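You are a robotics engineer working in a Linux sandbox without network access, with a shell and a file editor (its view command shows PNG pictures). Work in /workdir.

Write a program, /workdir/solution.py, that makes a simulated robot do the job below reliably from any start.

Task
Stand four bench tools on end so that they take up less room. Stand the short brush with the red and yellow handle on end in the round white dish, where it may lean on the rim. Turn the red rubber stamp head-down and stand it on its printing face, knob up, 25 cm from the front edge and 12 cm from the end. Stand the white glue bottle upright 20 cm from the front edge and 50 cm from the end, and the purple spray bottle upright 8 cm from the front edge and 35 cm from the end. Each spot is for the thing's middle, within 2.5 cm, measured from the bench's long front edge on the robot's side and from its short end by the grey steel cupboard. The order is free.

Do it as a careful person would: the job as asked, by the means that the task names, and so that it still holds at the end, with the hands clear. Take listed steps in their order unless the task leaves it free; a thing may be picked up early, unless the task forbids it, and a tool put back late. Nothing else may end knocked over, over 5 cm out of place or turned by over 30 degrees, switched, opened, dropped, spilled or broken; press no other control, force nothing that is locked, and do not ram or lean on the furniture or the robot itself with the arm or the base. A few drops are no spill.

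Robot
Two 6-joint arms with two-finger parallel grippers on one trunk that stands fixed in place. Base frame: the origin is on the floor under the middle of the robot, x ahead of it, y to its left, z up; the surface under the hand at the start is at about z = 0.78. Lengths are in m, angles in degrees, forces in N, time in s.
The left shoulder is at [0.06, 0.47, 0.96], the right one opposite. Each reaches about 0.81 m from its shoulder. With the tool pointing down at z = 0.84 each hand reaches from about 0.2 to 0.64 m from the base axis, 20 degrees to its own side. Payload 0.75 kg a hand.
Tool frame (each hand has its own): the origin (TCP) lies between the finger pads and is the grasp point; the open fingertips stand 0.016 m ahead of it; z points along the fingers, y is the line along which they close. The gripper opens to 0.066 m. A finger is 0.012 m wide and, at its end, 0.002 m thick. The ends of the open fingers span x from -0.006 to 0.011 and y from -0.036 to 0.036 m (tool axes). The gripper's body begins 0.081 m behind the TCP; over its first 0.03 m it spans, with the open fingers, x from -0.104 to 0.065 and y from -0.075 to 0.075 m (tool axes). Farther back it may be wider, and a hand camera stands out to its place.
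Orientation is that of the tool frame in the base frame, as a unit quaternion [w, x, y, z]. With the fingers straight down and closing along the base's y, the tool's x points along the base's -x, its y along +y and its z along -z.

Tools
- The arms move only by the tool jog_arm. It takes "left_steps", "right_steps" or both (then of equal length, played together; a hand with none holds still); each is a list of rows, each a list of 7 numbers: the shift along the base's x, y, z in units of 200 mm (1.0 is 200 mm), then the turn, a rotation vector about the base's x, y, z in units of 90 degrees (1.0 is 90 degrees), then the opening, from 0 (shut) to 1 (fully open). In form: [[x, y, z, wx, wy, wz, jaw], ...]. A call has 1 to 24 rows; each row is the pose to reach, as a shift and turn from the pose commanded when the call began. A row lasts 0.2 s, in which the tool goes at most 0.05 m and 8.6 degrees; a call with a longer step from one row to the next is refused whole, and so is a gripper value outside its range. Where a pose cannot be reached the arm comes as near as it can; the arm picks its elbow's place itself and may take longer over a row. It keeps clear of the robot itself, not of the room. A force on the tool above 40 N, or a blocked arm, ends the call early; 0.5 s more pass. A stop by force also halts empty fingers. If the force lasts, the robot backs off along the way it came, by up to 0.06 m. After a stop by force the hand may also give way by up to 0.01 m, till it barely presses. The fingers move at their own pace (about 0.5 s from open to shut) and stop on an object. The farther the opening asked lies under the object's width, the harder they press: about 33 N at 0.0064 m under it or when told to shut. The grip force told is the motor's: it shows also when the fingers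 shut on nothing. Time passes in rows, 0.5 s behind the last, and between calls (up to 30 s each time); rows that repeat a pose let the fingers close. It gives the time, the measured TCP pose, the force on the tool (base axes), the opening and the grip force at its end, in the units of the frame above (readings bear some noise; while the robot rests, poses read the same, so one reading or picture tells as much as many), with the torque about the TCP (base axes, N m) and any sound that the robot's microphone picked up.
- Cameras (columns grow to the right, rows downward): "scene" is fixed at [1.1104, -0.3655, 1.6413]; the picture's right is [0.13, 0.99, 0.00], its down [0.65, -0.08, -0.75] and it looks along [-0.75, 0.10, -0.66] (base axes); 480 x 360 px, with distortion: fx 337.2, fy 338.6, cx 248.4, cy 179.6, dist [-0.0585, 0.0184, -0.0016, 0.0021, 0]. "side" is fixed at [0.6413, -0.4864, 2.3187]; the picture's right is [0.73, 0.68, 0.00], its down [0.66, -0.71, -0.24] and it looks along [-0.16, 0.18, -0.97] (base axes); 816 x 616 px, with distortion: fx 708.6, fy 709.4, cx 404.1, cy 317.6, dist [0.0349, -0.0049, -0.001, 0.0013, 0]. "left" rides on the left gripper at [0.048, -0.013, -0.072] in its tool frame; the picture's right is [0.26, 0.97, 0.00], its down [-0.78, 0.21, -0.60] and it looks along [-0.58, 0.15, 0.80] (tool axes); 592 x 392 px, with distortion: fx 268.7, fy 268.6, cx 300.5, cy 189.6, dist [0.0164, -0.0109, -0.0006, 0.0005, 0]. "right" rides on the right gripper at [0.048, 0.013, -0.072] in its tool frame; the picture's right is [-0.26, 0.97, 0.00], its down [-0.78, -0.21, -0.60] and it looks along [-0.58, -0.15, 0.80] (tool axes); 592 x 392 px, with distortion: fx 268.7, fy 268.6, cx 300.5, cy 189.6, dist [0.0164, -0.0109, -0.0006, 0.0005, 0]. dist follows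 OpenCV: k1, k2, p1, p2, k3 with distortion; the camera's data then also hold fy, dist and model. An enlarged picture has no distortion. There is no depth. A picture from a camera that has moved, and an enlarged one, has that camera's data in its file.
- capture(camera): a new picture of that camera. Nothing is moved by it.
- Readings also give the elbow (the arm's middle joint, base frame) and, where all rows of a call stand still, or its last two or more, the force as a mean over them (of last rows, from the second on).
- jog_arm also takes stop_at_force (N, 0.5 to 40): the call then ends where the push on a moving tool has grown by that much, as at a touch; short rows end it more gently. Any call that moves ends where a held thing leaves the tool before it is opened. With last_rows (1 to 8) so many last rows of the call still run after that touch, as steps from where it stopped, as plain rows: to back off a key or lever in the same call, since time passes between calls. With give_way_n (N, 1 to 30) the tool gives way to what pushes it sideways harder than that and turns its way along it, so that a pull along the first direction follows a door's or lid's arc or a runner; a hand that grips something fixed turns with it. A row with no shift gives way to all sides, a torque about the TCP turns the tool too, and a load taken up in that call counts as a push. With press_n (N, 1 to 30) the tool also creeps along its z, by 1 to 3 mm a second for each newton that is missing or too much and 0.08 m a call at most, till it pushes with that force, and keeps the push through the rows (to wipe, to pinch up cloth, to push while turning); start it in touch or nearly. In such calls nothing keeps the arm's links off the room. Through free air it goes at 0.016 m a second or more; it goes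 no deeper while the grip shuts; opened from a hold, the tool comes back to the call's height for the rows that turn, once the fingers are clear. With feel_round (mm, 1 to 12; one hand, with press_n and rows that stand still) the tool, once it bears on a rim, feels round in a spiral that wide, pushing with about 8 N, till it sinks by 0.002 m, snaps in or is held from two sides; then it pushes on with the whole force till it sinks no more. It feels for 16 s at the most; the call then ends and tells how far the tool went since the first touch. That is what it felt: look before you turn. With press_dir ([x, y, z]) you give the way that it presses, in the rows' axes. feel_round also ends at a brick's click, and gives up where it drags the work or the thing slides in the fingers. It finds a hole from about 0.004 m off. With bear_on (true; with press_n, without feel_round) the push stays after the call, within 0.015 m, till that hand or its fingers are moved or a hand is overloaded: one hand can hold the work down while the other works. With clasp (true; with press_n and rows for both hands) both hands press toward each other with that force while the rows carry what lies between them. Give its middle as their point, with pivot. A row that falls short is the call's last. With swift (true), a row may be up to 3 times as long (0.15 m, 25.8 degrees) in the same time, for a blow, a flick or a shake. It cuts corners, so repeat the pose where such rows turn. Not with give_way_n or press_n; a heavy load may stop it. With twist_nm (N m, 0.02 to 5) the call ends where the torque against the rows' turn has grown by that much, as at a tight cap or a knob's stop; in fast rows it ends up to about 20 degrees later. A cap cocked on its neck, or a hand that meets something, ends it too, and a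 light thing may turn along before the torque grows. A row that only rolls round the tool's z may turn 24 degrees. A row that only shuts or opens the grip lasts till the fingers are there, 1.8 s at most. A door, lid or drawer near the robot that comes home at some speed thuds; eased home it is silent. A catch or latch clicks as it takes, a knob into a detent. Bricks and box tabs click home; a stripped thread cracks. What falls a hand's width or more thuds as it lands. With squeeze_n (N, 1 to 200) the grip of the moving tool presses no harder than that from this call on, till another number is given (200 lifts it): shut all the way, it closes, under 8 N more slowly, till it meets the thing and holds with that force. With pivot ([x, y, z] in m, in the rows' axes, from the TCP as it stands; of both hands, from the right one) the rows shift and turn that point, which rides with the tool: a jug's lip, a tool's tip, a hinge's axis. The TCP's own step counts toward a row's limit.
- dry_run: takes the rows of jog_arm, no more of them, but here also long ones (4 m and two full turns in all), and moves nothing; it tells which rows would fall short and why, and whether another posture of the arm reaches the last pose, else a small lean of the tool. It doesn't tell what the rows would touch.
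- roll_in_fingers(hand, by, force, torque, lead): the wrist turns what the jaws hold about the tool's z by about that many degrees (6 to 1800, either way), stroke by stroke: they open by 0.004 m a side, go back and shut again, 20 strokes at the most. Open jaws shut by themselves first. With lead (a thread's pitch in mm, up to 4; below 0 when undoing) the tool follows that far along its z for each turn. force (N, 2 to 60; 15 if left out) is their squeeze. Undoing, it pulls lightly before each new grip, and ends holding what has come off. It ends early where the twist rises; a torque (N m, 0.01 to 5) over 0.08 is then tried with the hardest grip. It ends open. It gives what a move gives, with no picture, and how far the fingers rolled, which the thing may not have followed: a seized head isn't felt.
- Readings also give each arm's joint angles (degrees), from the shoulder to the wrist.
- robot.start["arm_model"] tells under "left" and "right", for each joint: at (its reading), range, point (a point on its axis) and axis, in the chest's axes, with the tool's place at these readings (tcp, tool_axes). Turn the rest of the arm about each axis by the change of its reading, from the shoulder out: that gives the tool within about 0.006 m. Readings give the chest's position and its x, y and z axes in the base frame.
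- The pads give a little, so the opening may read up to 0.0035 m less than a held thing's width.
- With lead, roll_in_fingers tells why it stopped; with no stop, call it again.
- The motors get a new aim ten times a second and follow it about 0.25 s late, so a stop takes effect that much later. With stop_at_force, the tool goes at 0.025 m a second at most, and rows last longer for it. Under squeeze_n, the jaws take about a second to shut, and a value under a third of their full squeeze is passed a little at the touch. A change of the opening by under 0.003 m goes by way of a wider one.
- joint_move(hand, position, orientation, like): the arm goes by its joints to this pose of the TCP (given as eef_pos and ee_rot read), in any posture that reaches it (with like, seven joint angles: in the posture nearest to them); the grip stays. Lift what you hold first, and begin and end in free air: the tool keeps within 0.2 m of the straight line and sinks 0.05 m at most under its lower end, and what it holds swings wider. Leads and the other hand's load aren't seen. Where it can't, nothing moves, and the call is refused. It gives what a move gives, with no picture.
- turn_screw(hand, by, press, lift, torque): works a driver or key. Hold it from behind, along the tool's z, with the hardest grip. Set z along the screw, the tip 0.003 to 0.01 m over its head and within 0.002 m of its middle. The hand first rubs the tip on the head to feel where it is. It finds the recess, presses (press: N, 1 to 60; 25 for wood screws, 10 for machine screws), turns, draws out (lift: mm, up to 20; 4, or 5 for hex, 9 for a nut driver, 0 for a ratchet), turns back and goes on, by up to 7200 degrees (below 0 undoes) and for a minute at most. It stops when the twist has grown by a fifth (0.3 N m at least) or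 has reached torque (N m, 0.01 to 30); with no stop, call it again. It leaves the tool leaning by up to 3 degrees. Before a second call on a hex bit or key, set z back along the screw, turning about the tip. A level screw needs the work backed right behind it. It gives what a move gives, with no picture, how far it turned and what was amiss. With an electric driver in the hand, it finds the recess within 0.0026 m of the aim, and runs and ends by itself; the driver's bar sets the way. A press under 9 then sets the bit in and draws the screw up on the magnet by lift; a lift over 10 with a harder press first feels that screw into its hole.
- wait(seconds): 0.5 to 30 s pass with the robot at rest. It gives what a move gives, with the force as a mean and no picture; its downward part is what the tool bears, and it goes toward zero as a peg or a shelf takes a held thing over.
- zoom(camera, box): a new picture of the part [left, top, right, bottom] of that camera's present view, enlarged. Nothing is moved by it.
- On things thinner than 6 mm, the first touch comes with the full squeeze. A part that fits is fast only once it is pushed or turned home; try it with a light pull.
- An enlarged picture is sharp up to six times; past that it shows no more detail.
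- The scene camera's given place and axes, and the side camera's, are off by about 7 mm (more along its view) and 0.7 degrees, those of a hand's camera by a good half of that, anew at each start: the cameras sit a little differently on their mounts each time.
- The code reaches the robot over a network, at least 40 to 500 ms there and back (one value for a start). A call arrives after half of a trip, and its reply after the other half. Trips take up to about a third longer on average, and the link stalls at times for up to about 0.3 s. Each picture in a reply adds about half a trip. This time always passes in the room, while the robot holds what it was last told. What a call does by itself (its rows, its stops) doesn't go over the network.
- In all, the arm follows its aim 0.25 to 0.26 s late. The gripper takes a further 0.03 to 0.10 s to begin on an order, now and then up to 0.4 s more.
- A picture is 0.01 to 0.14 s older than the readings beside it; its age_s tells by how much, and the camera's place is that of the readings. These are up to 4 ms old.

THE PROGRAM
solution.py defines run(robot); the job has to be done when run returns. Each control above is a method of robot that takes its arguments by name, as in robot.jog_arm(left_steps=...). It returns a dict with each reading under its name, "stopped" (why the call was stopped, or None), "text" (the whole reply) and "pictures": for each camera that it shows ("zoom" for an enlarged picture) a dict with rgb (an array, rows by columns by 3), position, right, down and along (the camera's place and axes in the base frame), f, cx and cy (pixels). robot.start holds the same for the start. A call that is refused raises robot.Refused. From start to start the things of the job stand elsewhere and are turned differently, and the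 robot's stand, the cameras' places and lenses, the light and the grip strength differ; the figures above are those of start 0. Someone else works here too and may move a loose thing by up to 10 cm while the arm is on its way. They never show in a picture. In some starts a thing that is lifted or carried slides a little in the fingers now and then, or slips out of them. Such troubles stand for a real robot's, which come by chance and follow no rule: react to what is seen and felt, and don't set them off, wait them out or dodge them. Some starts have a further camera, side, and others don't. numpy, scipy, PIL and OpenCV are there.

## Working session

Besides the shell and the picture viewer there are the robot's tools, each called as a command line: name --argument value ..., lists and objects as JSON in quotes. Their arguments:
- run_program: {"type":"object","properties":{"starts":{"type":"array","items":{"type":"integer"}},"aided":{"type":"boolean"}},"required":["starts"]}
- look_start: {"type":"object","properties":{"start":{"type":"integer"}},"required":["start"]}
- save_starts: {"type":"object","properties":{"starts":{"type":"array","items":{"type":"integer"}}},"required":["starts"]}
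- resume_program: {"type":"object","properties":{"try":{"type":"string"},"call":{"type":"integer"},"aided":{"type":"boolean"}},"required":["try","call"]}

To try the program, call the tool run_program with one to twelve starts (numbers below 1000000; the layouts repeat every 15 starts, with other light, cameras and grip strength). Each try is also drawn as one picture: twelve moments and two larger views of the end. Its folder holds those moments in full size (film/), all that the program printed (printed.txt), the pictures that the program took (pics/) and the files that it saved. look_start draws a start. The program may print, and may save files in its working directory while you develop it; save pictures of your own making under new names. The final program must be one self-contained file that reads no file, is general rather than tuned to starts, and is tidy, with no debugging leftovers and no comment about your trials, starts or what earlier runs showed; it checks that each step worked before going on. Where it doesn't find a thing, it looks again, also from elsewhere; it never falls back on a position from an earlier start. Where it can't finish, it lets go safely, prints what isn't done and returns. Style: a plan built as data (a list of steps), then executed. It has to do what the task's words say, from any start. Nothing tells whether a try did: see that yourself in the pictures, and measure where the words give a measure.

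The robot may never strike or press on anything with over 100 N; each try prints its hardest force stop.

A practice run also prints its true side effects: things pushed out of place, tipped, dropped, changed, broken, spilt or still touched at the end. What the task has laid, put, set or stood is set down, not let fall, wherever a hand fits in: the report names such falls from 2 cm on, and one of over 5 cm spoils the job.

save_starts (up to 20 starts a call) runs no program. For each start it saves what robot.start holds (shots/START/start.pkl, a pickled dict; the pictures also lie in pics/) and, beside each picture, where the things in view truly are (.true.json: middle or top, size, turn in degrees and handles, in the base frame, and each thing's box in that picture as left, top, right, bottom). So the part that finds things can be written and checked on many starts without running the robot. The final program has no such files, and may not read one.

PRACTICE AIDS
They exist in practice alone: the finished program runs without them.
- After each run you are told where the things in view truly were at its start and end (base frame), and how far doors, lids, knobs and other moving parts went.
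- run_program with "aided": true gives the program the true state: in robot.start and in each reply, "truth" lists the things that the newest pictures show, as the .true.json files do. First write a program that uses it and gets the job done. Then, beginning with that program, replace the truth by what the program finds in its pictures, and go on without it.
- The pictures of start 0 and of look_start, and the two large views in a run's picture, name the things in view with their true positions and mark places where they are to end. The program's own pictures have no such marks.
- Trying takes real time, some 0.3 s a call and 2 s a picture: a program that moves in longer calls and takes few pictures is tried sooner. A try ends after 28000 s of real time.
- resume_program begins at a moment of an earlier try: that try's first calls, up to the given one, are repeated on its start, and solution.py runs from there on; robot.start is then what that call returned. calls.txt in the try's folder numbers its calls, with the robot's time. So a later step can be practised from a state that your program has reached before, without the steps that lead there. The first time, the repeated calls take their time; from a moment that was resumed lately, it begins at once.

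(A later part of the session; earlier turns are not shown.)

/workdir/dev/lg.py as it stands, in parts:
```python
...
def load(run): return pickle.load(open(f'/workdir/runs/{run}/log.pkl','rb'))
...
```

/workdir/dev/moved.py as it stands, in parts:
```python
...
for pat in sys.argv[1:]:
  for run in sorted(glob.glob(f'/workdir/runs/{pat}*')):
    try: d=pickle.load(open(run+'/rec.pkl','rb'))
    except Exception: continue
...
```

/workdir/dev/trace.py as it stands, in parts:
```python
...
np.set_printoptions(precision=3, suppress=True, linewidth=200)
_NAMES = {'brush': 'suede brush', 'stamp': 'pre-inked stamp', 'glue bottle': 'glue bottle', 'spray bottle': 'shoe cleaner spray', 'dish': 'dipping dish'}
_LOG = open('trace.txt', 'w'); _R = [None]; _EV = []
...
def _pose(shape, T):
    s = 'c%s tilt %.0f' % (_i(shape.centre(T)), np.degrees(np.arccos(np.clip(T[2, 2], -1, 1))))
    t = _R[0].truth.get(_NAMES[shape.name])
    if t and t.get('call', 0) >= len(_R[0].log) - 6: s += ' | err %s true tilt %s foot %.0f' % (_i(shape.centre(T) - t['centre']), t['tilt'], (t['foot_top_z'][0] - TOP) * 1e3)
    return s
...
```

View /workdir/v/a.png

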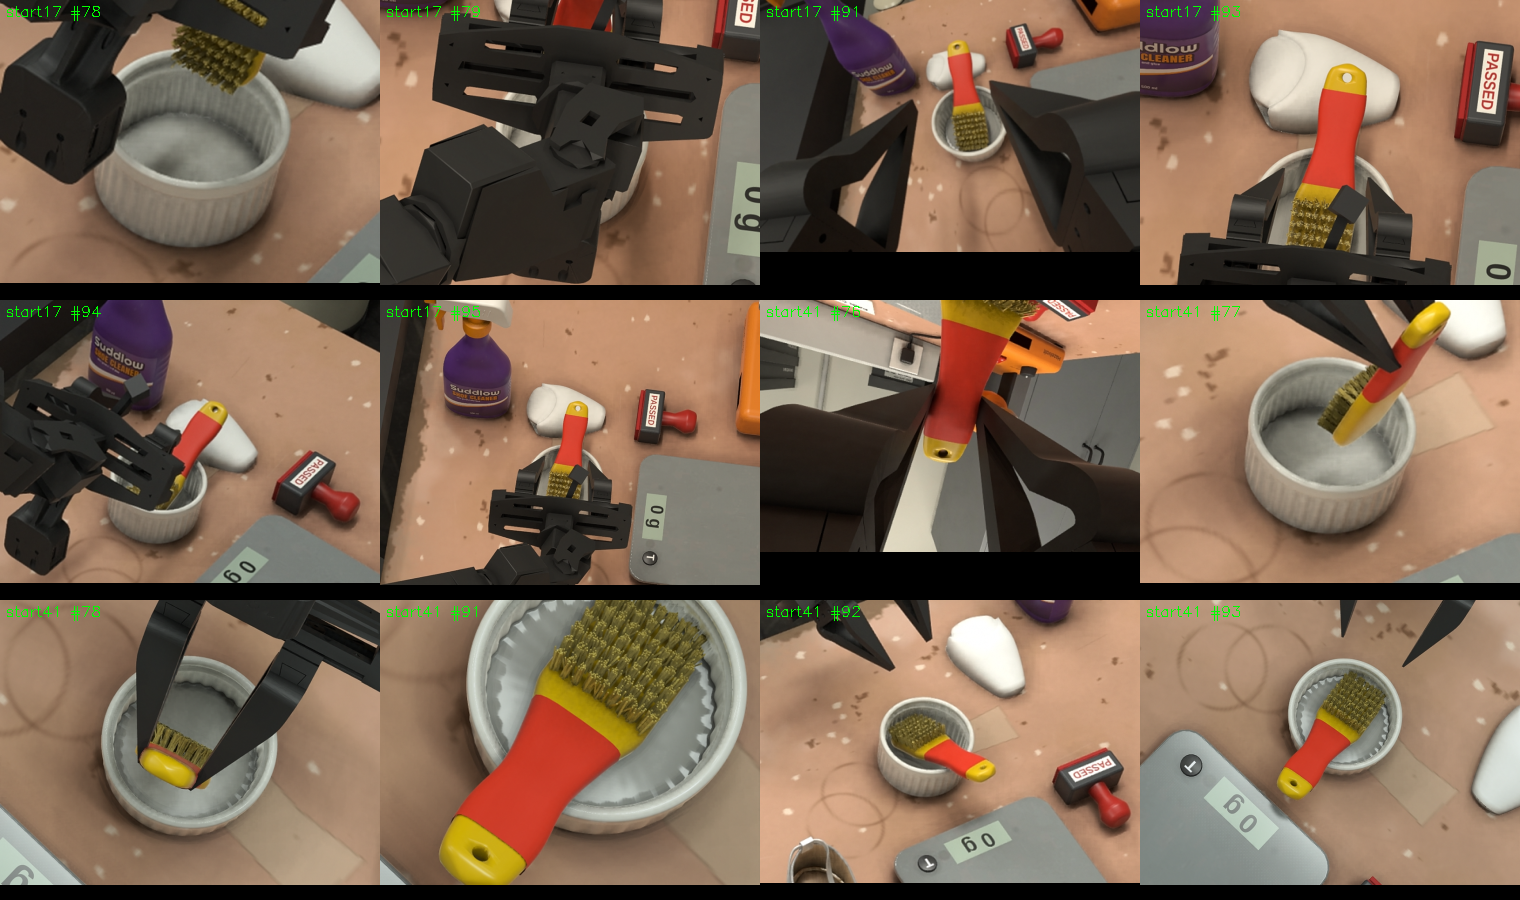

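```bash
cd /workdir; cat > dev/lean.py <<'E'
"""python3 dev/lean.py RUN... : true brush against true dish round every release over the dish"""
import sys,glob,pickle,numpy as np
for pat in sys.argv[1:]:
  for run in sorted(glob.glob(f'/workdir/runs/{pat}*')):
    d=pickle.load(open(run+'/rec.pkl','rb')); T={}; rows=[]; jaw=1
    for i,(n,kw,r) in enumerate(d['log']):
        for t in r.get('truth') or []: T[t['name']]=t
        b,s=T.get('suede brush'),T.get('dipping dish')
        if n=='jog_arm': 
            j=next(iter(kw.values()))[-1][-1]
            if b and s:
                off=np.subtract(b['centre'],s['centre'])
                if np.hypot(*off[:2])<0.05 and b['foot_top_z'][0]<0.85:
                    y=np.radians(b['yaw']); u=np.array([np.cos(y),np.sin(y)])
                    rows.append(f"  #{i} jaw{j:.1f} tilt {b['tilt']} yaw {b['yaw']:.0f} along {off[:2]@u*1e3:.0f} across {np.cross(u,off[:2])*1e3:.0f} foot {b['foot_top_z'][0]*1e3-788:.0f} dish {s['centre'][:2]} t{s['tilt']}")
                    if jaw==0 and j>0: print(run.split('/')[-1]); print('\n'.join(rows[-12:]) if '-v' in sys.argv else '\n'.join([rows[max(-12,-len(rows))],*rows[-2:]])); rows=[]
            jaw=j
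E
python3 dev/lean.py 016_start17 016_start41 016_start42 016_start43 016_start16 -v 2>/dev/null; python3 - <<'E'
import pickle
d=pickle.load(open('/workdir/runs/016_start41/rec.pkl','rb'))
print([t for t in d['log'][0][2]['truth'] if 'brush' in t['name'] or 'dish' in t['name']])
E
```

```text
016_start17
  #73 jaw0.0 tilt 75 yaw -95 along -29 across -5 foot 52 dish [0.403, 0.007] t0
  #80 jaw0.0 tilt 75 yaw -87 along -27 across 1 foot 52 dish [0.403, 0.007] t0
  #81 jaw0.0 tilt 71 yaw -88 along -29 across 1 foot 10 dish [0.403, 0.007] t0
  #82 jaw0.0 tilt 71 yaw -88 along -29 across 0 foot 5 dish [0.403, 0.007] t0
  #83 jaw0.0 tilt 71 yaw -88 along -29 across 0 foot 3 dish [0.403, 0.007] t0
  #84 jaw0.0 tilt 71 yaw -88 along -29 across 0 foot 0 dish [0.403, 0.007] t0
  #85 jaw0.0 tilt 71 yaw -88 along -30 across 1 foot 0 dish [0.403, 0.007] t0
  #86 jaw0.0 tilt 72 yaw -89 along -30 across 1 foot 0 dish [0.403, 0.007] t0
  #87 jaw0.0 tilt 72 yaw -89 along -31 across 2 foot 0 dish [0.403, 0.007] t0
  #88 jaw0.0 tilt 72 yaw -89 along -32 across 2 foot 0 dish [0.403, 0.007] t0
  #89 jaw0.7 tilt 31 yaw -93 along -25 across -0 foot 0 dish [0.403, 0.007] t0
016_start17
  #123 jaw0.0 tilt 104 yaw 19 along -36 across 4 foot 46 dish [0.403, 0.007] t0
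  #130 jaw0.0 tilt 109 yaw 16 along -34 across -1 foot 47 dish [0.403, 0.007] t0
  #131 jaw0.0 tilt 109 yaw 15 along -32 across -2 foot 45 dish [0.403, 0.007] t0
  #132 jaw0.0 tilt 109 yaw 15 along -33 across -1 foot 8 dish [0.403, 0.007] t0
  #133 jaw0.0 tilt 109 yaw 16 along -34 across -1 foot 4 dish [0.403, 0.007] t0
  #134 jaw0.0 tilt 109 yaw 16 along -34 across -1 foot 2 dish [0.403, 0.007] t0
  #135 jaw0.0 tilt 109 yaw 15 along -33 across -1 foot 0 dish [0.403, 0.007] t0
  #136 jaw0.0 tilt 109 yaw 16 along -33 across -1 foot -3 dish [0.403, 0.007] t0
  #137 jaw0.0 tilt 109 yaw 16 along -33 across -1 foot -3 dish [0.403, 0.007] t0
  #138 jaw0.0 tilt 109 yaw 15 along -32 across -3 foot -3 dish [0.403, 0.007] t0
  #139 jaw0.0 tilt 109 yaw 15 along -32 across -3 foot -3 dish [0.403, 0.007] t0
  #140 jaw0.7 tilt 155 yaw 25 along -29 across -2 foot -2 dish [0.403, 0.007] t0
016_start17
  #141 jaw0.7 tilt 155 yaw 25 along -29 across -2 foot -2 dish [0.403, 0.007] t0
  #149 jaw0.8 tilt 155 yaw 25 along -29 across -2 foot -2 dish [0.403, 0.007] t0
  #150 jaw0.8 tilt 155 yaw 25 along -29 across -2 foot -2 dish [0.403, 0.007] t0
  #151 jaw0.8 tilt 155 yaw 25 along -29 across -2 foot -2 dish [0.403, 0.007] t0
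  #152 jaw0.8 tilt 155 yaw 25 along -29 across -2 foot -2 dish [0.403, 0.007] t0
  #158 jaw0.8 tilt 155 yaw 25 along -29 across -2 foot -2 dish [0.403, 0.007] t0
  #162 jaw0.8 tilt 155 yaw 25 along -29 across -2 foot -2 dish [0.403, 0.007] t0
  #163 jaw0.0 tilt 155 yaw 25 along -29 across -2 foot -2 dish [0.403, 0.007] t0
  #164 jaw0.0 tilt 151 yaw 25 along -34 across 1 foot -2 dish [0.403, 0.007] t0
  #165 jaw0.0 tilt 152 yaw 25 along -32 across -3 foot 6 dish [0.403, 0.007] t0
  #173 jaw0.8 tilt 155 yaw 18 along -30 across 2 foot -2 dish [0.404, 0.007] t0
016_start17
  #240 jaw0.0 tilt 83 yaw -137 along -32 across -37 foot 37 dish [0.404, 0.007] t0
  #241 jaw0.0 tilt 77 yaw -105 along -27 across 1 foot 51 dish [0.404, 0.007] t0
  #248 jaw0.0 tilt 76 yaw -104 along -29 across 3 foot 50 dish [0.404, 0.007] t0
  #249 jaw0.0 tilt 76 yaw -104 along -25 across 0 foot 47 dish [0.404, 0.007] t0
  #250 jaw0.0 tilt 76 yaw -104 along -29 across 2 foot 7 dish [0.404, 0.007] t0
  #251 jaw0.0 tilt 76 yaw -103 along -29 across 4 foot 6 dish [0.404, 0.007] t0
  #252 jaw0.0 tilt 76 yaw -103 along -29 across 4 foot 3 dish [0.404, 0.007] t0
  #253 jaw0.0 tilt 76 yaw -103 along -28 across 3 foot 0 dish [0.404, 0.007] t0
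  #254 jaw0.0 tilt 76 yaw -103 along -29 across 4 foot 0 dish [0.404, 0.007] t0
  #255 jaw0.0 tilt 76 yaw -103 along -28 across 4 foot 0 dish [0.404, 0.007] t0
  #256 jaw0.0 tilt 76 yaw -103 along -28 across 4 foot 0 dish [0.404, 0.007] t0
  #257 jaw0.7 tilt 75 yaw -104 along -29 across 3 foot 0 dish [0.404, 0.007] t0
016_start17
  #280 jaw0.0 tilt 75 yaw -104 along -29 across 3 foot 0 dish [0.404, 0.007] t0
  #281 jaw0.0 tilt 75 yaw -104 along -29 across 3 foot 0 dish [0.404, 0.007] t0
  #285 jaw0.0 tilt 75 yaw -104 along -29 across 3 foot 0 dish [0.404, 0.007] t0
  #286 jaw0.0 tilt 75 yaw -104 along -29 across 3 foot 0 dish [0.404, 0.007] t0
  #290 jaw0.0 tilt 75 yaw -104 along -29 across 3 foot 0 dish [0.404, 0.007] t0
  #291 jaw0.0 tilt 75 yaw -104 along -29 across 3 foot 0 dish [0.404, 0.007] t0
  #292 jaw0.0 tilt 75 yaw -104 along -29 across 3 foot 0 dish [0.404, 0.007] t0
  #293 jaw0.0 tilt 75 yaw -104 along -29 across 3 foot 0 dish [0.404, 0.007] t0
  #294 jaw0.0 tilt 75 yaw -104 along -29 across 3 foot 0 dish [0.404, 0.007] t0
  #295 jaw0.0 tilt 75 yaw -104 along -29 across 3 foot 0 dish [0.404, 0.007] t0
  #296 jaw0.0 tilt 75 yaw -104 along -29 across 3 foot 0 dish [0.404, 0.007] t0
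  #297 jaw0.8 tilt 75 yaw -104 along -29 across 3 foot 0 dish [0.404, 0.007] t0
016_start17
  #333 jaw0.0 tilt 75 yaw -104 along -29 across 3 foot 0 dish [0.404, 0.007] t0
  #334 jaw0.0 tilt 75 yaw -104 along -29 across 3 foot 0 dish [0.404, 0.007] t0
  #338 jaw0.0 tilt 75 yaw -104 along -29 across 3 foot 0 dish [0.404, 0.007] t0
  #339 jaw0.0 tilt 75 yaw -104 along -29 across 3 foot 0 dish [0.404, 0.007] t0
  #340 jaw0.0 tilt 75 yaw -104 along -29 across 3 foot 0 dish [0.404, 0.007] t0
  #341 jaw0.0 tilt 75 yaw -104 along -29 across 3 foot 0 dish [0.404, 0.007] t0
  #342 jaw0.0 tilt 75 yaw -104 along -29 across 3 foot 0 dish [0.404, 0.007] t0
  #343 jaw0.0 tilt 75 yaw -104 along -29 across 3 foot 0 dish [0.404, 0.007] t0
  #344 jaw0.0 tilt 75 yaw -104 along -29 across 3 foot 0 dish [0.404, 0.007] t0
  #345 jaw0.0 tilt 75 yaw -104 along -29 across 3 foot 0 dish [0.404, 0.007] t0
  #346 jaw0.0 tilt 75 yaw -104 along -29 across 3 foot 0 dish [0.404, 0.007] t0
  #347 jaw0.8 tilt 75 yaw -104 along -29 across 3 foot 0 dish [0.404, 0.007] t0
016_start17
  #424 jaw0.0 tilt 75 yaw -104 along -29 across 3 foot 0 dish [0.404, 0.007] t0
  #428 jaw0.0 tilt 75 yaw -104 along -29 across 3 foot 0 dish [0.404, 0.007] t0
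  #429 jaw0.0 tilt 75 yaw -104 along -29 across 3 foot 0 dish [0.404, 0.007] t0
  #430 jaw0.0 tilt 75 yaw -104 along -29 across 3 foot 0 dish [0.404, 0.007] t0
  #431 jaw0.0 tilt 75 yaw -104 along -29 across 3 foot 0 dish [0.404, 0.007] t0
  #432 jaw0.0 tilt 75 yaw -104 along -29 across 3 foot 0 dish [0.404, 0.007] t0
  #433 jaw0.0 tilt 75 yaw -104 along -29 across 3 foot 0 dish [0.404, 0.007] t0
  #434 jaw0.0 tilt 75 yaw -104 along -29 across 3 foot 0 dish [0.404, 0.007] t0
  #435 jaw0.0 tilt 75 yaw -104 along -29 across 3 foot 0 dish [0.404, 0.007] t0
  #436 jaw0.0 tilt 75 yaw -104 along -29 across 3 foot 0 dish [0.404, 0.007] t0
  #437 jaw0.0 tilt 75 yaw -104 along -29 across 3 foot 0 dish [0.404, 0.007] t0
  #438 jaw0.7 tilt 75 yaw -104 along -29 across 3 foot 0 dish [0.404, 0.007] t0
016_start17
  #467 jaw0.0 tilt 75 yaw -104 along -29 across 3 foot 0 dish [0.404, 0.007] t0
  #471 jaw0.0 tilt 75 yaw -104 along -29 across 3 foot 0 dish [0.404, 0.007] t0
  #472 jaw0.0 tilt 75 yaw -104 along -29 across 3 foot 0 dish [0.404, 0.007] t0
  #473 jaw0.0 tilt 75 yaw -104 along -29 across 3 foot 0 dish [0.404, 0.007] t0
  #477 jaw0.0 tilt 75 yaw -104 along -29 across 3 foot 0 dish [0.404, 0.007] t0
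  #478 jaw0.0 tilt 75 yaw -104 along -29 across 3 foot 0 dish [0.404, 0.007] t0
  #479 jaw0.0 tilt 75 yaw -104 along -29 across 3 foot 0 dish [0.404, 0.007] t0
  #480 jaw0.0 tilt 75 yaw -104 along -29 across 3 foot 0 dish [0.404, 0.007] t0
  #481 jaw0.0 tilt 75 yaw -104 along -29 across 3 foot 0 dish [0.404, 0.007] t0
  #482 jaw0.0 tilt 75 yaw -104 along -29 across 3 foot 0 dish [0.404, 0.007] t0
  #483 jaw0.0 tilt 75 yaw -104 along -29 across 3 foot 0 dish [0.404, 0.007] t0
  #484 jaw0.8 tilt 75 yaw -104 along -29 across 3 foot 0 dish [0.404, 0.007] t0
016_start17
  #519 jaw0.0 tilt 75 yaw -104 along -29 across 3 foot 0 dish [0.404, 0.007] t0
  #520 jaw0.0 tilt 75 yaw -104 along -29 across 3 foot 0 dish [0.404, 0.007] t0
  #524 jaw0.0 tilt 75 yaw -104 along -29 across 3 foot 0 dish [0.404, 0.007] t0
  #525 jaw0.0 tilt 75 yaw -104 along -29 across 3 foot 0 dish [0.404, 0.007] t0
  #526 jaw0.0 tilt 75 yaw -104 along -29 across 3 foot 0 dish [0.404, 0.007] t0
  #527 jaw0.0 tilt 75 yaw -104 along -29 across 3 foot 0 dish [0.404, 0.007] t0
  #528 jaw0.0 tilt 75 yaw -104 along -29 across 3 foot 0 dish [0.404, 0.007] t0
  #529 jaw0.0 tilt 75 yaw -104 along -29 across 3 foot 0 dish [0.404, 0.007] t0
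  #530 jaw0.0 tilt 75 yaw -104 along -29 across 3 foot 0 dish [0.404, 0.007] t0
  #531 jaw0.0 tilt 75 yaw -104 along -29 across 3 foot 0 dish [0.404, 0.007] t0
  #532 jaw0.0 tilt 75 yaw -104 along -29 across 3 foot 0 dish [0.404, 0.007] t0
  #533 jaw0.8 tilt 75 yaw -104 along -29 across 3 foot 0 dish [0.404, 0.007] t0
016_start41
  #72 jaw0.0 tilt 78 yaw -164 along -26 across 1 foot 50 dish [0.453, 0.043] t0
  #79 jaw0.0 tilt 77 yaw -165 along -25 across -1 foot 50 dish [0.453, 0.043] t0
  #80 jaw0.0 tilt 77 yaw -162 along -25 across 3 foot 52 dish [0.453, 0.043] t0
  #81 jaw0.0 tilt 77 yaw -165 along -25 across -1 foot 2 dish [0.453, 0.043] t0
  #82 jaw0.0 tilt 77 yaw -166 along -25 across -1 foot 0 dish [0.453, 0.043] t0
  #83 jaw0.0 tilt 77 yaw -165 along -25 across -1 foot 0 dish [0.453, 0.043] t0
  #84 jaw0.0 tilt 77 yaw -165 along -26 across -0 foot 0 dish [0.453, 0.043] t0
  #85 jaw0.0 tilt 77 yaw -165 along -27 across 1 foot 0 dish [0.453, 0.043] t0
  #86 jaw0.0 tilt 78 yaw -165 along -27 across 1 foot 2 dish [0.453, 0.043] t0
  #87 jaw0.7 tilt 30 yaw -172 along -23 across 0 foot 0 dish [0.453, 0.043] t0
016_start41
  #113 jaw0.0 tilt 30 yaw -173 along -23 across -0 foot 20 dish [0.452, 0.043] t0
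  #120 jaw0.0 tilt 78 yaw -176 along -29 across 1 foot 58 dish [0.452, 0.043] t0
  #127 jaw0.0 tilt 77 yaw 176 along -30 across -2 foot 60 dish [0.452, 0.043] t0
  #128 jaw0.0 tilt 77 yaw 176 along -30 across -3 foot 58 dish [0.452, 0.043] t0
  #129 jaw0.0 tilt 77 yaw 175 along -29 across -4 foot 5 dish [0.452, 0.043] t0
  #130 jaw0.0 tilt 77 yaw 175 along -29 across -4 foot 2 dish [0.452, 0.043] t0
  #131 jaw0.0 tilt 77 yaw 176 along -29 across -3 foot 0 dish [0.452, 0.043] t0
  #132 jaw0.0 tilt 78 yaw 175 along -30 across -4 foot 0 dish [0.452, 0.043] t0
  #133 jaw0.0 tilt 77 yaw 174 along -30 across -3 foot 0 dish [0.452, 0.043] t0
  #134 jaw0.0 tilt 77 yaw 175 along -31 across -3 foot 0 dish [0.452, 0.043] t0
  #135 jaw0.0 tilt 77 yaw 175 along -31 across -3 foot 0 dish [0.452, 0.043] t0
  #136 jaw0.8 tilt 77 yaw -179 along -31 across -0 foot 0 dish [0.452, 0.043] t0
016_start41
  #166 jaw0.0 tilt 77 yaw -179 along -31 across -0 foot 0 dish [0.452, 0.043] t0
  #167 jaw0.0 tilt 77 yaw -179 along -31 across -0 foot 0 dish [0.452, 0.043] t0
  #171 jaw0.0 tilt 77 yaw -179 along -31 across -0 foot 0 dish [0.452, 0.043] t0
  #172 jaw0.0 tilt 77 yaw -179 along -31 across -0 foot 0 dish [0.452, 0.043] t0
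  #173 jaw0.0 tilt 77 yaw -179 along -31 across -0 foot 0 dish [0.452, 0.043] t0
  #174 jaw0.0 tilt 77 yaw -179 along -31 across -0 foot 0 dish [0.452, 0.043] t0
  #175 jaw0.0 tilt 77 yaw -179 along -31 across -0 foot 0 dish [0.452, 0.043] t0
  #176 jaw0.0 tilt 77 yaw -179 along -31 across -0 foot 0 dish [0.452, 0.043] t0
  #177 jaw0.0 tilt 77 yaw -179 along -31 across -0 foot 0 dish [0.452, 0.043] t0
  #178 jaw0.0 tilt 77 yaw -179 along -31 across -0 foot 0 dish [0.452, 0.043] t0
  #179 jaw0.0 tilt 77 yaw -179 along -31 across -0 foot 0 dish [0.452, 0.043] t0
  #180 jaw0.8 tilt 77 yaw -179 along -31 across -0 foot 0 dish [0.452, 0.043] t0
016_start41
  #210 jaw0.0 tilt 77 yaw -179 along -31 across -0 foot 0 dish [0.452, 0.043] t0
  #211 jaw0.0 tilt 77 yaw -179 along -31 across -0 foot 0 dish [0.452, 0.043] t0
  #212 jaw0.0 tilt 77 yaw -179 along -31 across -0 foot 0 dish [0.452, 0.043] t0
  #216 jaw0.0 tilt 77 yaw -179 along -31 across -0 foot 0 dish [0.452, 0.043] t0
  #217 jaw0.0 tilt 77 yaw -179 along -31 across -0 foot 0 dish [0.452, 0.043] t0
  #218 jaw0.0 tilt 77 yaw -179 along -31 across -0 foot 0 dish [0.452, 0.043] t0
  #219 jaw0.0 tilt 77 yaw -179 along -31 across -0 foot 0 dish [0.452, 0.043] t0
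  #220 jaw0.0 tilt 77 yaw -179 along -31 across -0 foot 0 dish [0.452, 0.043] t0
  #221 jaw0.0 tilt 77 yaw -179 along -31 across -0 foot 0 dish [0.452, 0.043] t0
  #222 jaw0.0 tilt 77 yaw -179 along -31 across -0 foot 0 dish [0.452, 0.043] t0
  #223 jaw0.0 tilt 77 yaw -179 along -31 across -0 foot 0 dish [0.452, 0.043] t0
  #224 jaw0.8 tilt 77 yaw -179 along -31 across -0 foot 0 dish [0.452, 0.043] t0
016_start41
  #259 jaw0.0 tilt 77 yaw -179 along -31 across -0 foot 0 dish [0.452, 0.043] t0
  #260 jaw0.0 tilt 77 yaw -179 along -31 across -0 foot 0 dish [0.452, 0.043] t0
  #264 jaw0.0 tilt 77 yaw -179 along -31 across -0 foot 0 dish [0.452, 0.043] t0
  #265 jaw0.0 tilt 77 yaw -179 along -31 across -0 foot 0 dish [0.452, 0.043] t0
  #266 jaw0.0 tilt 77 yaw -179 along -31 across -0 foot 0 dish [0.452, 0.043] t0
  #267 jaw0.0 tilt 77 yaw -179 along -31 across -0 foot 0 dish [0.452, 0.043] t0
  #268 jaw0.0 tilt 77 yaw -179 along -31 across -0 foot 0 dish [0.452, 0.043] t0
  #269 jaw0.0 tilt 77 yaw -179 along -31 across -0 foot 0 dish [0.452, 0.043] t0
  #270 jaw0.0 tilt 77 yaw -179 along -31 across -0 foot 0 dish [0.452, 0.043] t0
  #271 jaw0.0 tilt 77 yaw -179 along -31 across -0 foot 0 dish [0.452, 0.043] t0
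  #272 jaw0.0 tilt 77 yaw -179 along -31 across -0 foot 0 dish [0.452, 0.043] t0
  #273 jaw0.8 tilt 77 yaw -179 along -31 across -0 foot 0 dish [0.452, 0.043] t0
016_start41
  #306 jaw0.0 tilt 77 yaw -179 along -31 across -0 foot 0 dish [0.452, 0.043] t0
  #307 jaw0.0 tilt 77 yaw -179 along -31 across -0 foot 0 dish [0.452, 0.043] t0
  #308 jaw0.0 tilt 77 yaw -179 along -31 across -0 foot 0 dish [0.452, 0.043] t0
  #309 jaw0.0 tilt 77 yaw -179 along -31 across -0 foot 0 dish [0.452, 0.043] t0
  #313 jaw0.0 tilt 77 yaw -179 along -31 across -0 foot 0 dish [0.452, 0.043] t0
  #314 jaw0.0 tilt 77 yaw -179 along -31 across -0 foot 0 dish [0.452, 0.043] t0
  #315 jaw0.0 tilt 77 yaw -179 along -31 across -0 foot 0 dish [0.452, 0.043] t0
  #316 jaw0.0 tilt 77 yaw -179 along -31 across -0 foot 0 dish [0.452, 0.043] t0
  #317 jaw0.0 tilt 77 yaw -179 along -31 across -0 foot 0 dish [0.452, 0.043] t0
  #318 jaw0.0 tilt 77 yaw -179 along -31 across -0 foot 0 dish [0.452, 0.043] t0
  #319 jaw0.0 tilt 77 yaw -179 along -31 across -0 foot 0 dish [0.452, 0.043] t0
  #320 jaw0.8 tilt 77 yaw -179 along -31 across -0 foot 0 dish [0.452, 0.043] t0
016_start42
  #64 jaw0.0 tilt 78 yaw 179 along -28 across -1 foot 55 dish [0.468, -0.003] t0
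  #69 jaw0.0 tilt 77 yaw -178 along -28 across 4 foot 50 dish [0.468, -0.003] t0
  #70 jaw0.0 tilt 77 yaw 179 along -26 across -1 foot 56 dish [0.468, -0.003] t0
  #71 jaw0.0 tilt 77 yaw 177 along -28 across -1 foot 10 dish [0.468, -0.003] t0
  #72 jaw0.0 tilt 77 yaw 176 along -29 across -3 foot 9 dish [0.468, -0.003] t0
  #73 jaw0.0 tilt 77 yaw 177 along -29 across -2 foot 5 dish [0.468, -0.003] t0
  #74 jaw0.0 tilt 77 yaw 176 along -29 across -2 foot 3 dish [0.468, -0.003] t0
  #75 jaw0.0 tilt 77 yaw 176 along -29 across -2 foot 1 dish [0.468, -0.003] t0
  #76 jaw0.0 tilt 77 yaw 176 along -29 across -2 foot 0 dish [0.468, -0.003] t0
< truncated lines 202-208 >
...-30 across -0 foot 0 dish [0.468, -0.003] t0
  #104 jaw0.0 tilt 77 yaw -179 along -30 across -0 foot 0 dish [0.468, -0.003] t0
  #105 jaw0.0 tilt 77 yaw -179 along -30 across -0 foot 0 dish [0.468, -0.003] t0
  #106 jaw0.0 tilt 77 yaw -179 along -30 across -0 foot 0 dish [0.468, -0.003] t0
  #107 jaw0.0 tilt 77 yaw -179 along -30 across -0 foot 0 dish [0.468, -0.003] t0
  #108 jaw0.0 tilt 77 yaw -179 along -30 across -0 foot 0 dish [0.468, -0.003] t0
  #109 jaw0.0 tilt 77 yaw -179 along -30 across -0 foot 0 dish [0.468, -0.003] t0
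  #110 jaw0.0 tilt 77 yaw -179 along -30 across -0 foot 0 dish [0.468, -0.003] t0
  #111 jaw0.0 tilt 77 yaw -179 along -30 across -0 foot 0 dish [0.468, -0.003] t0
  #112 jaw0.8 tilt 77 yaw -179 along -30 across -0 foot 0 dish [0.468, -0.003] t0
016_start42
  #134 jaw0.0 tilt 77 yaw -179 along -30 across -0 foot 0 dish [0.468, -0.003] t0
  #135 jaw0.0 tilt 77 yaw -179 along -30 across -0 foot 0 dish [0.468, -0.003] t0
  #136 jaw0.0 tilt 77 yaw -179 along -30 across -0 foot 0 dish [0.468, -0.003] t0
  #139 jaw0.0 tilt 77 yaw -179 along -30 across -0 foot 0 dish [0.468, -0.003] t0
  #140 jaw0.0 tilt 77 yaw -179 along -30 across -0 foot 0 dish [0.468, -0.003] t0
  #141 jaw0.0 tilt 77 yaw -179 along -30 across -0 foot 0 dish [0.468, -0.003] t0
  #142 jaw0.0 tilt 77 yaw -179 along -30 across -0 foot 0 dish [0.468, -0.003] t0
  #143 jaw0.0 tilt 77 yaw -179 along -30 across -0 foot 0 dish [0.468, -0.003] t0
  #144 jaw0.0 tilt 77 yaw -179 along -30 across -0 foot 0 dish [0.468, -0.003] t0
  #145 jaw0.0 tilt 77 yaw -179 along -30 across -0 foot 0 dish [0.468, -0.003] t0
  #146 jaw0.0 tilt 77 yaw -179 along -30 across -0 foot 0 dish [0.468, -0.003] t0
  #147 jaw0.8 tilt 77 yaw -179 along -30 across -0 foot 0 dish [0.468, -0.003] t0
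016_start42
  #175 jaw0.0 tilt 77 yaw -179 along -30 across -0 foot 0 dish [0.468, -0.003] t0
  #176 jaw0.0 tilt 77 yaw -179 along -30 across -0 foot 0 dish [0.468, -0.003] t0
  #179 jaw0.0 tilt 77 yaw -179 along -30 across -0 foot 0 dish [0.468, -0.003] t0
  #180 jaw0.0 tilt 77 yaw -179 along -30 across -0 foot 0 dish [0.468, -0.003] t0
  #181 jaw0.0 tilt 77 yaw -179 along -30 across -0 foot 0 dish [0.468, -0.003] t0
  #182 jaw0.0 tilt 77 yaw -179 along -30 across -0 foot 0 dish [0.468, -0.003] t0
  #183 jaw0.0 tilt 77 yaw -179 along -30 across -0 foot 0 dish [0.468, -0.003] t0
  #184 jaw0.0 tilt 77 yaw -179 along -30 across -0 foot 0 dish [0.468, -0.003] t0
  #185 jaw0.0 tilt 77 yaw -179 along -30 across -0 foot 0 dish [0.468, -0.003] t0
  #186 jaw0.0 tilt 77 yaw -179 along -30 across -0 foot 0 dish [0.468, -0.003] t0
  #187 jaw0.0 tilt 77 yaw -179 along -30 across -0 foot 0 dish [0.468, -0.003] t0
  #188 jaw0.8 tilt 77 yaw -179 along -30 across -0 foot 0 dish [0.468, -0.003] t0
016_start42
  #217 jaw0.0 tilt 77 yaw -179 along -30 across -0 foot 0 dish [0.468, -0.003] t0
  #218 jaw0.0 tilt 77 yaw -179 along -30 across -0 foot 0 dish [0.468, -0.003] t0
  #221 jaw0.0 tilt 77 yaw -179 along -30 across -0 foot 0 dish [0.468, -0.003] t0
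  #222 jaw0.0 tilt 77 yaw -179 along -30 across -0 foot 0 dish [0.468, -0.003] t0
  #223 jaw0.0 tilt 77 yaw -179 along -30 across -0 foot 0 dish [0.468, -0.003] t0
  #224 jaw0.0 tilt 77 yaw -179 along -30 across -0 foot 0 dish [0.468, -0.003] t0
  #225 jaw0.0 tilt 77 yaw -179 along -30 across -0 foot 0 dish [0.468, -0.003] t0
  #226 jaw0.0 tilt 77 yaw -179 along -30 across -0 foot 0 dish [0.468, -0.003] t0
  #227 jaw0.0 tilt 77 yaw -179 along -30 across -0 foot 0 dish [0.468, -0.003] t0
  #228 jaw0.0 tilt 77 yaw -179 along -30 across -0 foot 0 dish [0.468, -0.003] t0
  #229 jaw0.0 tilt 77 yaw -179 along -30 across -0 foot 0 dish [0.468, -0.003] t0
  #230 jaw0.8 tilt 77 yaw -179 along -30 across -0 foot 0 dish [0.468, -0.003] t0
016_start43
  #71 jaw0.0 tilt 77 yaw -179 along -23 across 0 foot 49 dish [0.465, -0.015] t0
  #78 jaw0.0 tilt 77 yaw 174 along -28 across -2 foot 55 dish [0.465, -0.015] t0
  #79 jaw0.0 tilt 77 yaw 177 along -30 across -1 foot 52 dish [0.465, -0.015] t0
  #80 jaw0.0 tilt 78 yaw 172 along -29 across -5 foot 10 dish [0.465, -0.015] t0
  #81 jaw0.0 tilt 78 yaw 173 along -29 across -6 foot 8 dish [0.465, -0.015] t0
  #82 jaw0.0 tilt 78 yaw 173 along -29 across -6 foot 6 dish [0.465, -0.015] t0
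  #83 jaw0.0 tilt 78 yaw 173 along -29 across -6 foot 3 dish [0.465, -0.015] t0
  #84 jaw0.0 tilt 78 yaw 173 along -29 across -6 foot 1 dish [0.465, -0.015] t0
  #85 jaw0.0 tilt 78 yaw 173 along -28 across -5 foot 0 dish [0.466, -0.015] t0
  #86 jaw0.0 tilt 78 yaw 173 along -28 across -5 foot 0 dish [0.466, -0.015] t0
  #87 jaw0.0 tilt 78 yaw 173 along -28 across -5 foot 0 dish [0.466, -0.015] t0
  #88 jaw0.7 tilt 77 yaw 180 along -28 across -3 foot 0 dish [0.466, -0.015] t0
016_start43
  #108 jaw0.0 tilt 77 yaw 180 along -28 across -3 foot 0 dish [0.466, -0.015] t0
  #109 jaw0.0 tilt 77 yaw 180 along -28 across -3 foot 0 dish [0.466, -0.015] t0
  #110 jaw0.0 tilt 77 yaw 180 along -28 across -3 foot 0 dish [0.466, -0.015] t0
  #114 jaw0.0 tilt 77 yaw 180 along -28 across -3 foot 0 dish [0.466, -0.015] t0
  #118 jaw0.0 tilt 77 yaw 180 along -28 across -3 foot 0 dish [0.466, -0.015] t0
  #119 jaw0.0 tilt 77 yaw 180 along -28 across -3 foot 0 dish [0.466, -0.015] t0
  #120 jaw0.0 tilt 77 yaw 180 along -28 across -3 foot 0 dish [0.466, -0.015] t0
  #121 jaw0.0 tilt 77 yaw 180 along -28 across -3 foot 0 dish [0.466, -0.015] t0
  #122 jaw0.0 tilt 77 yaw 180 along -28 across -3 foot 0 dish [0.466, -0.015] t0
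  #123 jaw0.0 tilt 77 yaw 180 along -28 across -3 foot 0 dish [0.466, -0.015] t0
  #124 jaw0.0 tilt 77 yaw 180 along -28 across -3 foot 0 dish [0.466, -0.015] t0
  #125 jaw0.8 tilt 77 yaw 180 along -28 across -3 foot 0 dish [0.466, -0.015] t0
016_start43
  #149 jaw0.0 tilt 77 yaw 180 along -28 across -3 foot 0 dish [0.466, -0.015] t0
  #150 jaw0.0 tilt 77 yaw 180 along -28 across -3 foot 0 dish [0.466, -0.015] t0
  #154 jaw0.0 tilt 77 yaw 180 along -28 across -3 foot 0 dish [0.466, -0.015] t0
  #155 jaw0.0 tilt 77 yaw 180 along -28 across -3 foot 0 dish [0.466, -0.015] t0
  #159 jaw0.0 tilt 77 yaw 180 along -28 across -3 foot 0 dish [0.466, -0.015] t0
  #160 jaw0.0 tilt 77 yaw 180 along -28 across -3 foot 0 dish [0.466, -0.015] t0
  #161 jaw0.0 tilt 77 yaw 180 along -28 across -3 foot 0 dish [0.466, -0.015] t0
  #162 jaw0.0 tilt 77 yaw 180 along -28 across -3 foot 0 dish [0.466, -0.015] t0
  #163 jaw0.0 tilt 77 yaw 180 along -28 across -3 foot 0 dish [0.466, -0.015] t0
  #164 jaw0.0 tilt 77 yaw 180 along -28 across -3 foot 0 dish [0.466, -0.015] t0
  #165 jaw0.0 tilt 77 yaw 180 along -28 across -3 foot 0 dish [0.466, -0.015] t0
  #166 jaw0.8 tilt 77 yaw 180 along -28 across -3 foot 0 dish [0.466, -0.015] t0
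016_start43
  #209 jaw0.0 tilt 77 yaw 180 along -28 across -3 foot 0 dish [0.466, -0.015] t0
  #210 jaw0.0 tilt 77 yaw 180 along -28 across -3 foot 0 dish [0.466, -0.015] t0
  #214 jaw0.0 tilt 77 yaw 180 along -28 across -3 foot 0 dish [0.466, -0.015] t0
  #215 jaw0.0 tilt 77 yaw 180 along -28 across -3 foot 0 dish [0.466, -0.015] t0
  #216 jaw0.0 tilt 77 yaw 180 along -28 across -3 foot 0 dish [0.466, -0.015] t0
  #217 jaw0.0 tilt 77 yaw 180 along -28 across -3 foot 0 dish [0.466, -0.015] t0
  #218 jaw0.0 tilt 77 yaw 180 along -28 across -3 foot 0 dish [0.466, -0.015] t0
  #219 jaw0.0 tilt 77 yaw 180 along -28 across -3 foot 0 dish [0.466, -0.015] t0
  #220 jaw0.0 tilt 77 yaw 180 along -28 across -3 foot 0 dish [0.466, -0.015] t0
  #221 jaw0.0 tilt 77 yaw 180 along -28 across -3 foot 0 dish [0.466, -0.015] t0
  #222 jaw0.0 tilt 77 yaw 180 along -28 across -3 foot 0 dish [0.466, -0.015] t0
  #223 jaw0.8 tilt 77 yaw 180 along -28 across -3 foot 0 dish [0.466, -0.015] t0
016_start43
  #257 jaw0.0 tilt 77 yaw 180 along -28 across -3 foot 0 dish [0.466, -0.015] t0
  #258 jaw0.0 tilt 77 yaw 180 along -28 across -3 foot 0 dish [0.466, -0.015] t0
  #259 jaw0.0 tilt 77 yaw 180 along -28 across -3 foot 0 dish [0.466, -0.015] t0
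  #263 jaw0.0 tilt 77 yaw 180 along -28 across -3 foot 0 dish [0.466, -0.015] t0
  #264 jaw0.0 tilt 77 yaw 180 along -28 across -3 foot 0 dish [0.466, -0.015] t0
  #265 jaw0.0 tilt 77 yaw 180 along -28 across -3 foot 0 dish [0.466, -0.015] t0
  #266 jaw0.0 tilt 77 yaw 180 along -28 across -3 foot 0 dish [0.466, -0.015] t0
  #267 jaw0.0 tilt 77 yaw 180 along -28 across -3 foot 0 dish [0.466, -0.015] t0
  #268 jaw0.0 tilt 77 yaw 180 along -28 across -3 foot 0 dish [0.466, -0.015] t0
  #269 jaw0.0 tilt 77 yaw 180 along -28 across -3 foot 0 dish [0.466, -0.015] t0
  #270 jaw0.0 tilt 77 yaw 180 along -28 across -3 foot 0 dish [0.466, -0.015] t0
  #271 jaw0.8 tilt 77 yaw 180 along -28 across -3 foot 0 dish [0.466, -0.015] t0
016_start16
  #126 jaw0.0 tilt 77 yaw 178 along -26 across -2 foot 53 dish [0.426, -0.022] t0
  #133 jaw0.0 tilt 77 yaw -180 along -28 across 0 foot 52 dish [0.426, -0.022] t0
  #140 jaw0.0 tilt 77 yaw -178 along -25 across -1 foot 53 dish [0.426, -0.022] t0
  #141 jaw0.0 tilt 77 yaw 180 along -28 across -3 foot 6 dish [0.426, -0.022] t0
  #142 jaw0.0 tilt 77 yaw 180 along -28 across -3 foot 3 dish [0.426, -0.022] t0
  #143 jaw0.0 tilt 77 yaw -180 along -28 across -3 foot 1 dish [0.426, -0.022] t0
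  #144 jaw0.0 tilt 77 yaw -180 along -29 across -3 foot 0 dish [0.426, -0.022] t0
  #145 jaw0.0 tilt 76 yaw -179 along -29 across -2 foot 0 dish [0.426, -0.022] t0
  #146 jaw0.0 tilt 76 yaw -178 along -30 across -2 foot 0 dish [0.426, -0.021] t0
  #147 jaw0.0 tilt 76 yaw -179 along -30 across -1 foot 0 dish [0.426, -0.021] t0
  #148 jaw0.7 tilt 76 yaw -179 along -30 across -1 foot 0 dish [0.426, -0.021] t0
016_start16
  #182 jaw0.0 tilt 76 yaw -179 along -30 across -1 foot 0 dish [0.426, -0.021] t0
  #186 jaw0.0 tilt 76 yaw -179 along -30 across -1 foot 0 dish [0.426, -0.021] t0
  #187 jaw0.0 tilt 76 yaw -179 along -30 across -1 foot 0 dish [0.426, -0.021] t0
  #191 jaw0.0 tilt 76 yaw -179 along -30 across -1 foot 0 dish [0.426, -0.021] t0
  #192 jaw0.0 tilt 76 yaw -179 along -30 across -1 foot 0 dish [0.426, -0.021] t0
  #193 jaw0.0 tilt 76 yaw -179 along -30 across -1 foot 0 dish [0.426, -0.021] t0
  #194 jaw0.0 tilt 76 yaw -179 along -30 across -1 foot 0 dish [0.426, -0.021] t0
  #195 jaw0.0 tilt 76 yaw -179 along -30 across -1 foot 0 dish [0.426, -0.021] t0
  #196 jaw0.0 tilt 76 yaw -179 along -30 across -1 foot 0 dish [0.426, -0.021] t0
  #197 jaw0.0 tilt 76 yaw -179 along -30 across -1 foot 0 dish [0.426, -0.021] t0
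  #198 jaw0.0 tilt 76 yaw -179 along -30 across -1 foot 0 dish [0.426, -0.021] t0
  #199 jaw0.8 tilt 76 yaw -179 along -30 across -1 foot 0 dish [0.426, -0.021] t0
016_start16
  #244 jaw0.0 tilt 76 yaw -179 along -30 across -1 foot 0 dish [0.426, -0.021] t0
  #245 jaw0.0 tilt 76 yaw -179 along -30 across -1 foot 0 dish [0.426, -0.021] t0
  #249 jaw0.0 tilt 76 yaw -179 along -30 across -1 foot 0 dish [0.426, -0.021] t0
  #250 jaw0.0 tilt 76 yaw -179 along -30 across -1 foot 0 dish [0.426, -0.021] t0
  #251 jaw0.0 tilt 76 yaw -179 along -30 across -1 foot 0 dish [0.426, -0.021] t0
  #252 jaw0.0 tilt 76 yaw -179 along -30 across -1 foot 0 dish [0.426, -0.021] t0
  #253 jaw0.0 tilt 76 yaw -179 along -30 across -1 foot 0 dish [0.426, -0.021] t0
  #254 jaw0.0 tilt 76 yaw -179 along -30 across -1 foot 0 dish [0.426, -0.021] t0
  #255 jaw0.0 tilt 76 yaw -179 along -30 across -1 foot 0 dish [0.426, -0.021] t0
  #256 jaw0.0 tilt 76 yaw -179 along -30 across -1 foot 0 dish [0.426, -0.021] t0
  #257 jaw0.0 tilt 76 yaw -179 along -30 across -1 foot 0 dish [0.426, -0.021] t0
  #258 jaw0.8 tilt 76 yaw -179 along -30 across -1 foot 0 dish [0.426, -0.021] t0
016_start16
  #300 jaw0.0 tilt 76 yaw -179 along -30 across -1 foot 0 dish [0.426, -0.021] t0
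  #301 jaw0.0 tilt 76 yaw -179 along -30 across -1 foot 0 dish [0.426, -0.021] t0
  #305 jaw0.0 tilt 76 yaw -179 along -30 across -1 foot 0 dish [0.426, -0.021] t0
  #306 jaw0.0 tilt 76 yaw -179 along -30 across -1 foot 0 dish [0.426, -0.021] t0
  #307 jaw0.0 tilt 76 yaw -179 along -30 across -1 foot 0 dish [0.426, -0.021] t0
  #308 jaw0.0 tilt 76 yaw -179 along -30 across -1 foot 0 dish [0.426, -0.021] t0
  #309 jaw0.0 tilt 76 yaw -179 along -30 across -1 foot 0 dish [0.426, -0.021] t0
  #310 jaw0.0 tilt 76 yaw -179 along -30 across -1 foot 0 dish [0.426, -0.021] t0
  #311 jaw0.0 tilt 76 yaw -179 along -30 across -1 foot 0 dish [0.426, -0.021] t0
  #312 jaw0.0 tilt 76 yaw -179 along -30 across -1 foot 0 dish [0.426, -0.021] t0
  #313 jaw0.0 tilt 76 yaw -179 along -30 across -1 foot 0 dish [0.426, -0.021] t0
  #314 jaw0.8 tilt 76 yaw -179 along -30 across -1 foot 0 dish [0.426, -0.021] t0
016_start16
  #356 jaw0.0 tilt 76 yaw -179 along -30 across -1 foot 0 dish [0.426, -0.021] t0
  #357 jaw0.0 tilt 76 yaw -179 along -30 across -1 foot 0 dish [0.426, -0.021] t0
  #361 jaw0.0 tilt 76 yaw -179 along -30 across -1 foot 0 dish [0.426, -0.021] t0
  #362 jaw0.0 tilt 76 yaw -179 along -30 across -1 foot 0 dish [0.426, -0.021] t0
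  #363 jaw0.0 tilt 76 yaw -179 along -30 across -1 foot 0 dish [0.426, -0.021] t0
  #364 jaw0.0 tilt 76 yaw -179 along -30 across -1 foot 0 dish [0.426, -0.021] t0
  #365 jaw0.0 tilt 76 yaw -179 along -30 across -1 foot 0 dish [0.426, -0.021] t0
  #366 jaw0.0 tilt 76 yaw -179 along -30 across -1 foot 0 dish [0.426, -0.021] t0
  #367 jaw0.0 tilt 76 yaw -179 along -30 across -1 foot 0 dish [0.426, -0.021] t0
  #368 jaw0.0 tilt 76 yaw -179 along -30 across -1 foot 0 dish [0.426, -0.021] t0
  #369 jaw0.0 tilt 76 yaw -179 along -30 across -1 foot 0 dish [0.426, -0.021] t0
  #370 jaw0.8 tilt 76 yaw -179 along -30 across -1 foot 0 dish [0.426, -0.021] t0
016_start16
  #402 jaw0.0 tilt 76 yaw -179 along -30 across -1 foot 0 dish [0.426, -0.021] t0
  #403 jaw0.0 tilt 76 yaw -179 along -30 across -1 foot 0 dish [0.426, -0.021] t0
  #404 jaw0.0 tilt 76 yaw -179 along -30 across -1 foot 0 dish [0.426, -0.021] t0
  #408 jaw0.0 tilt 76 yaw -179 along -30 across -1 foot 0 dish [0.426, -0.021] t0
  #409 jaw0.0 tilt 76 yaw -179 along -30 across -1 foot 0 dish [0.426, -0.021] t0
  #410 jaw0.0 tilt 76 yaw -179 along -30 across -1 foot 0 dish [0.426, -0.021] t0
  #411 jaw0.0 tilt 76 yaw -179 along -30 across -1 foot 0 dish [0.426, -0.021] t0
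  #412 jaw0.0 tilt 76 yaw -179 along -30 across -1 foot 0 dish [0.426, -0.021] t0
  #413 jaw0.0 tilt 76 yaw -179 along -30 across -1 foot 0 dish [0.426, -0.021] t0
  #414 jaw0.0 tilt 76 yaw -179 along -30 across -1 foot 0 dish [0.426, -0.021] t0
  #415 jaw0.0 tilt 76 yaw -179 along -30 across -1 foot 0 dish [0.426, -0.021] t0
  #416 jaw0.8 tilt 76 yaw -179 along -30 across -1 foot 0 dish [0.426, -0.021] t0
[{'name': 'suede brush', 'centre': [0.291, 0.08, 0.79], 'size': [0.132, 0.04, 0.02], 'yaw': -128.0, 'tilt': 0, 'foot_top_z': [0.78, 0.8]}, {'name': 'dip dish', 'top': [0.453, 0.043, 0.788], 'size': [0.058, 0.058], 'yaw': -19.0}, {'name': 'dipping dish', 'centre': [0.453, 0.043, 0.803], 'size': [0.09, 0.088, 0.046], 'yaw': -19.0, 'tilt': 0, 'foot_top_z': [0.78, 0.826]}]
```

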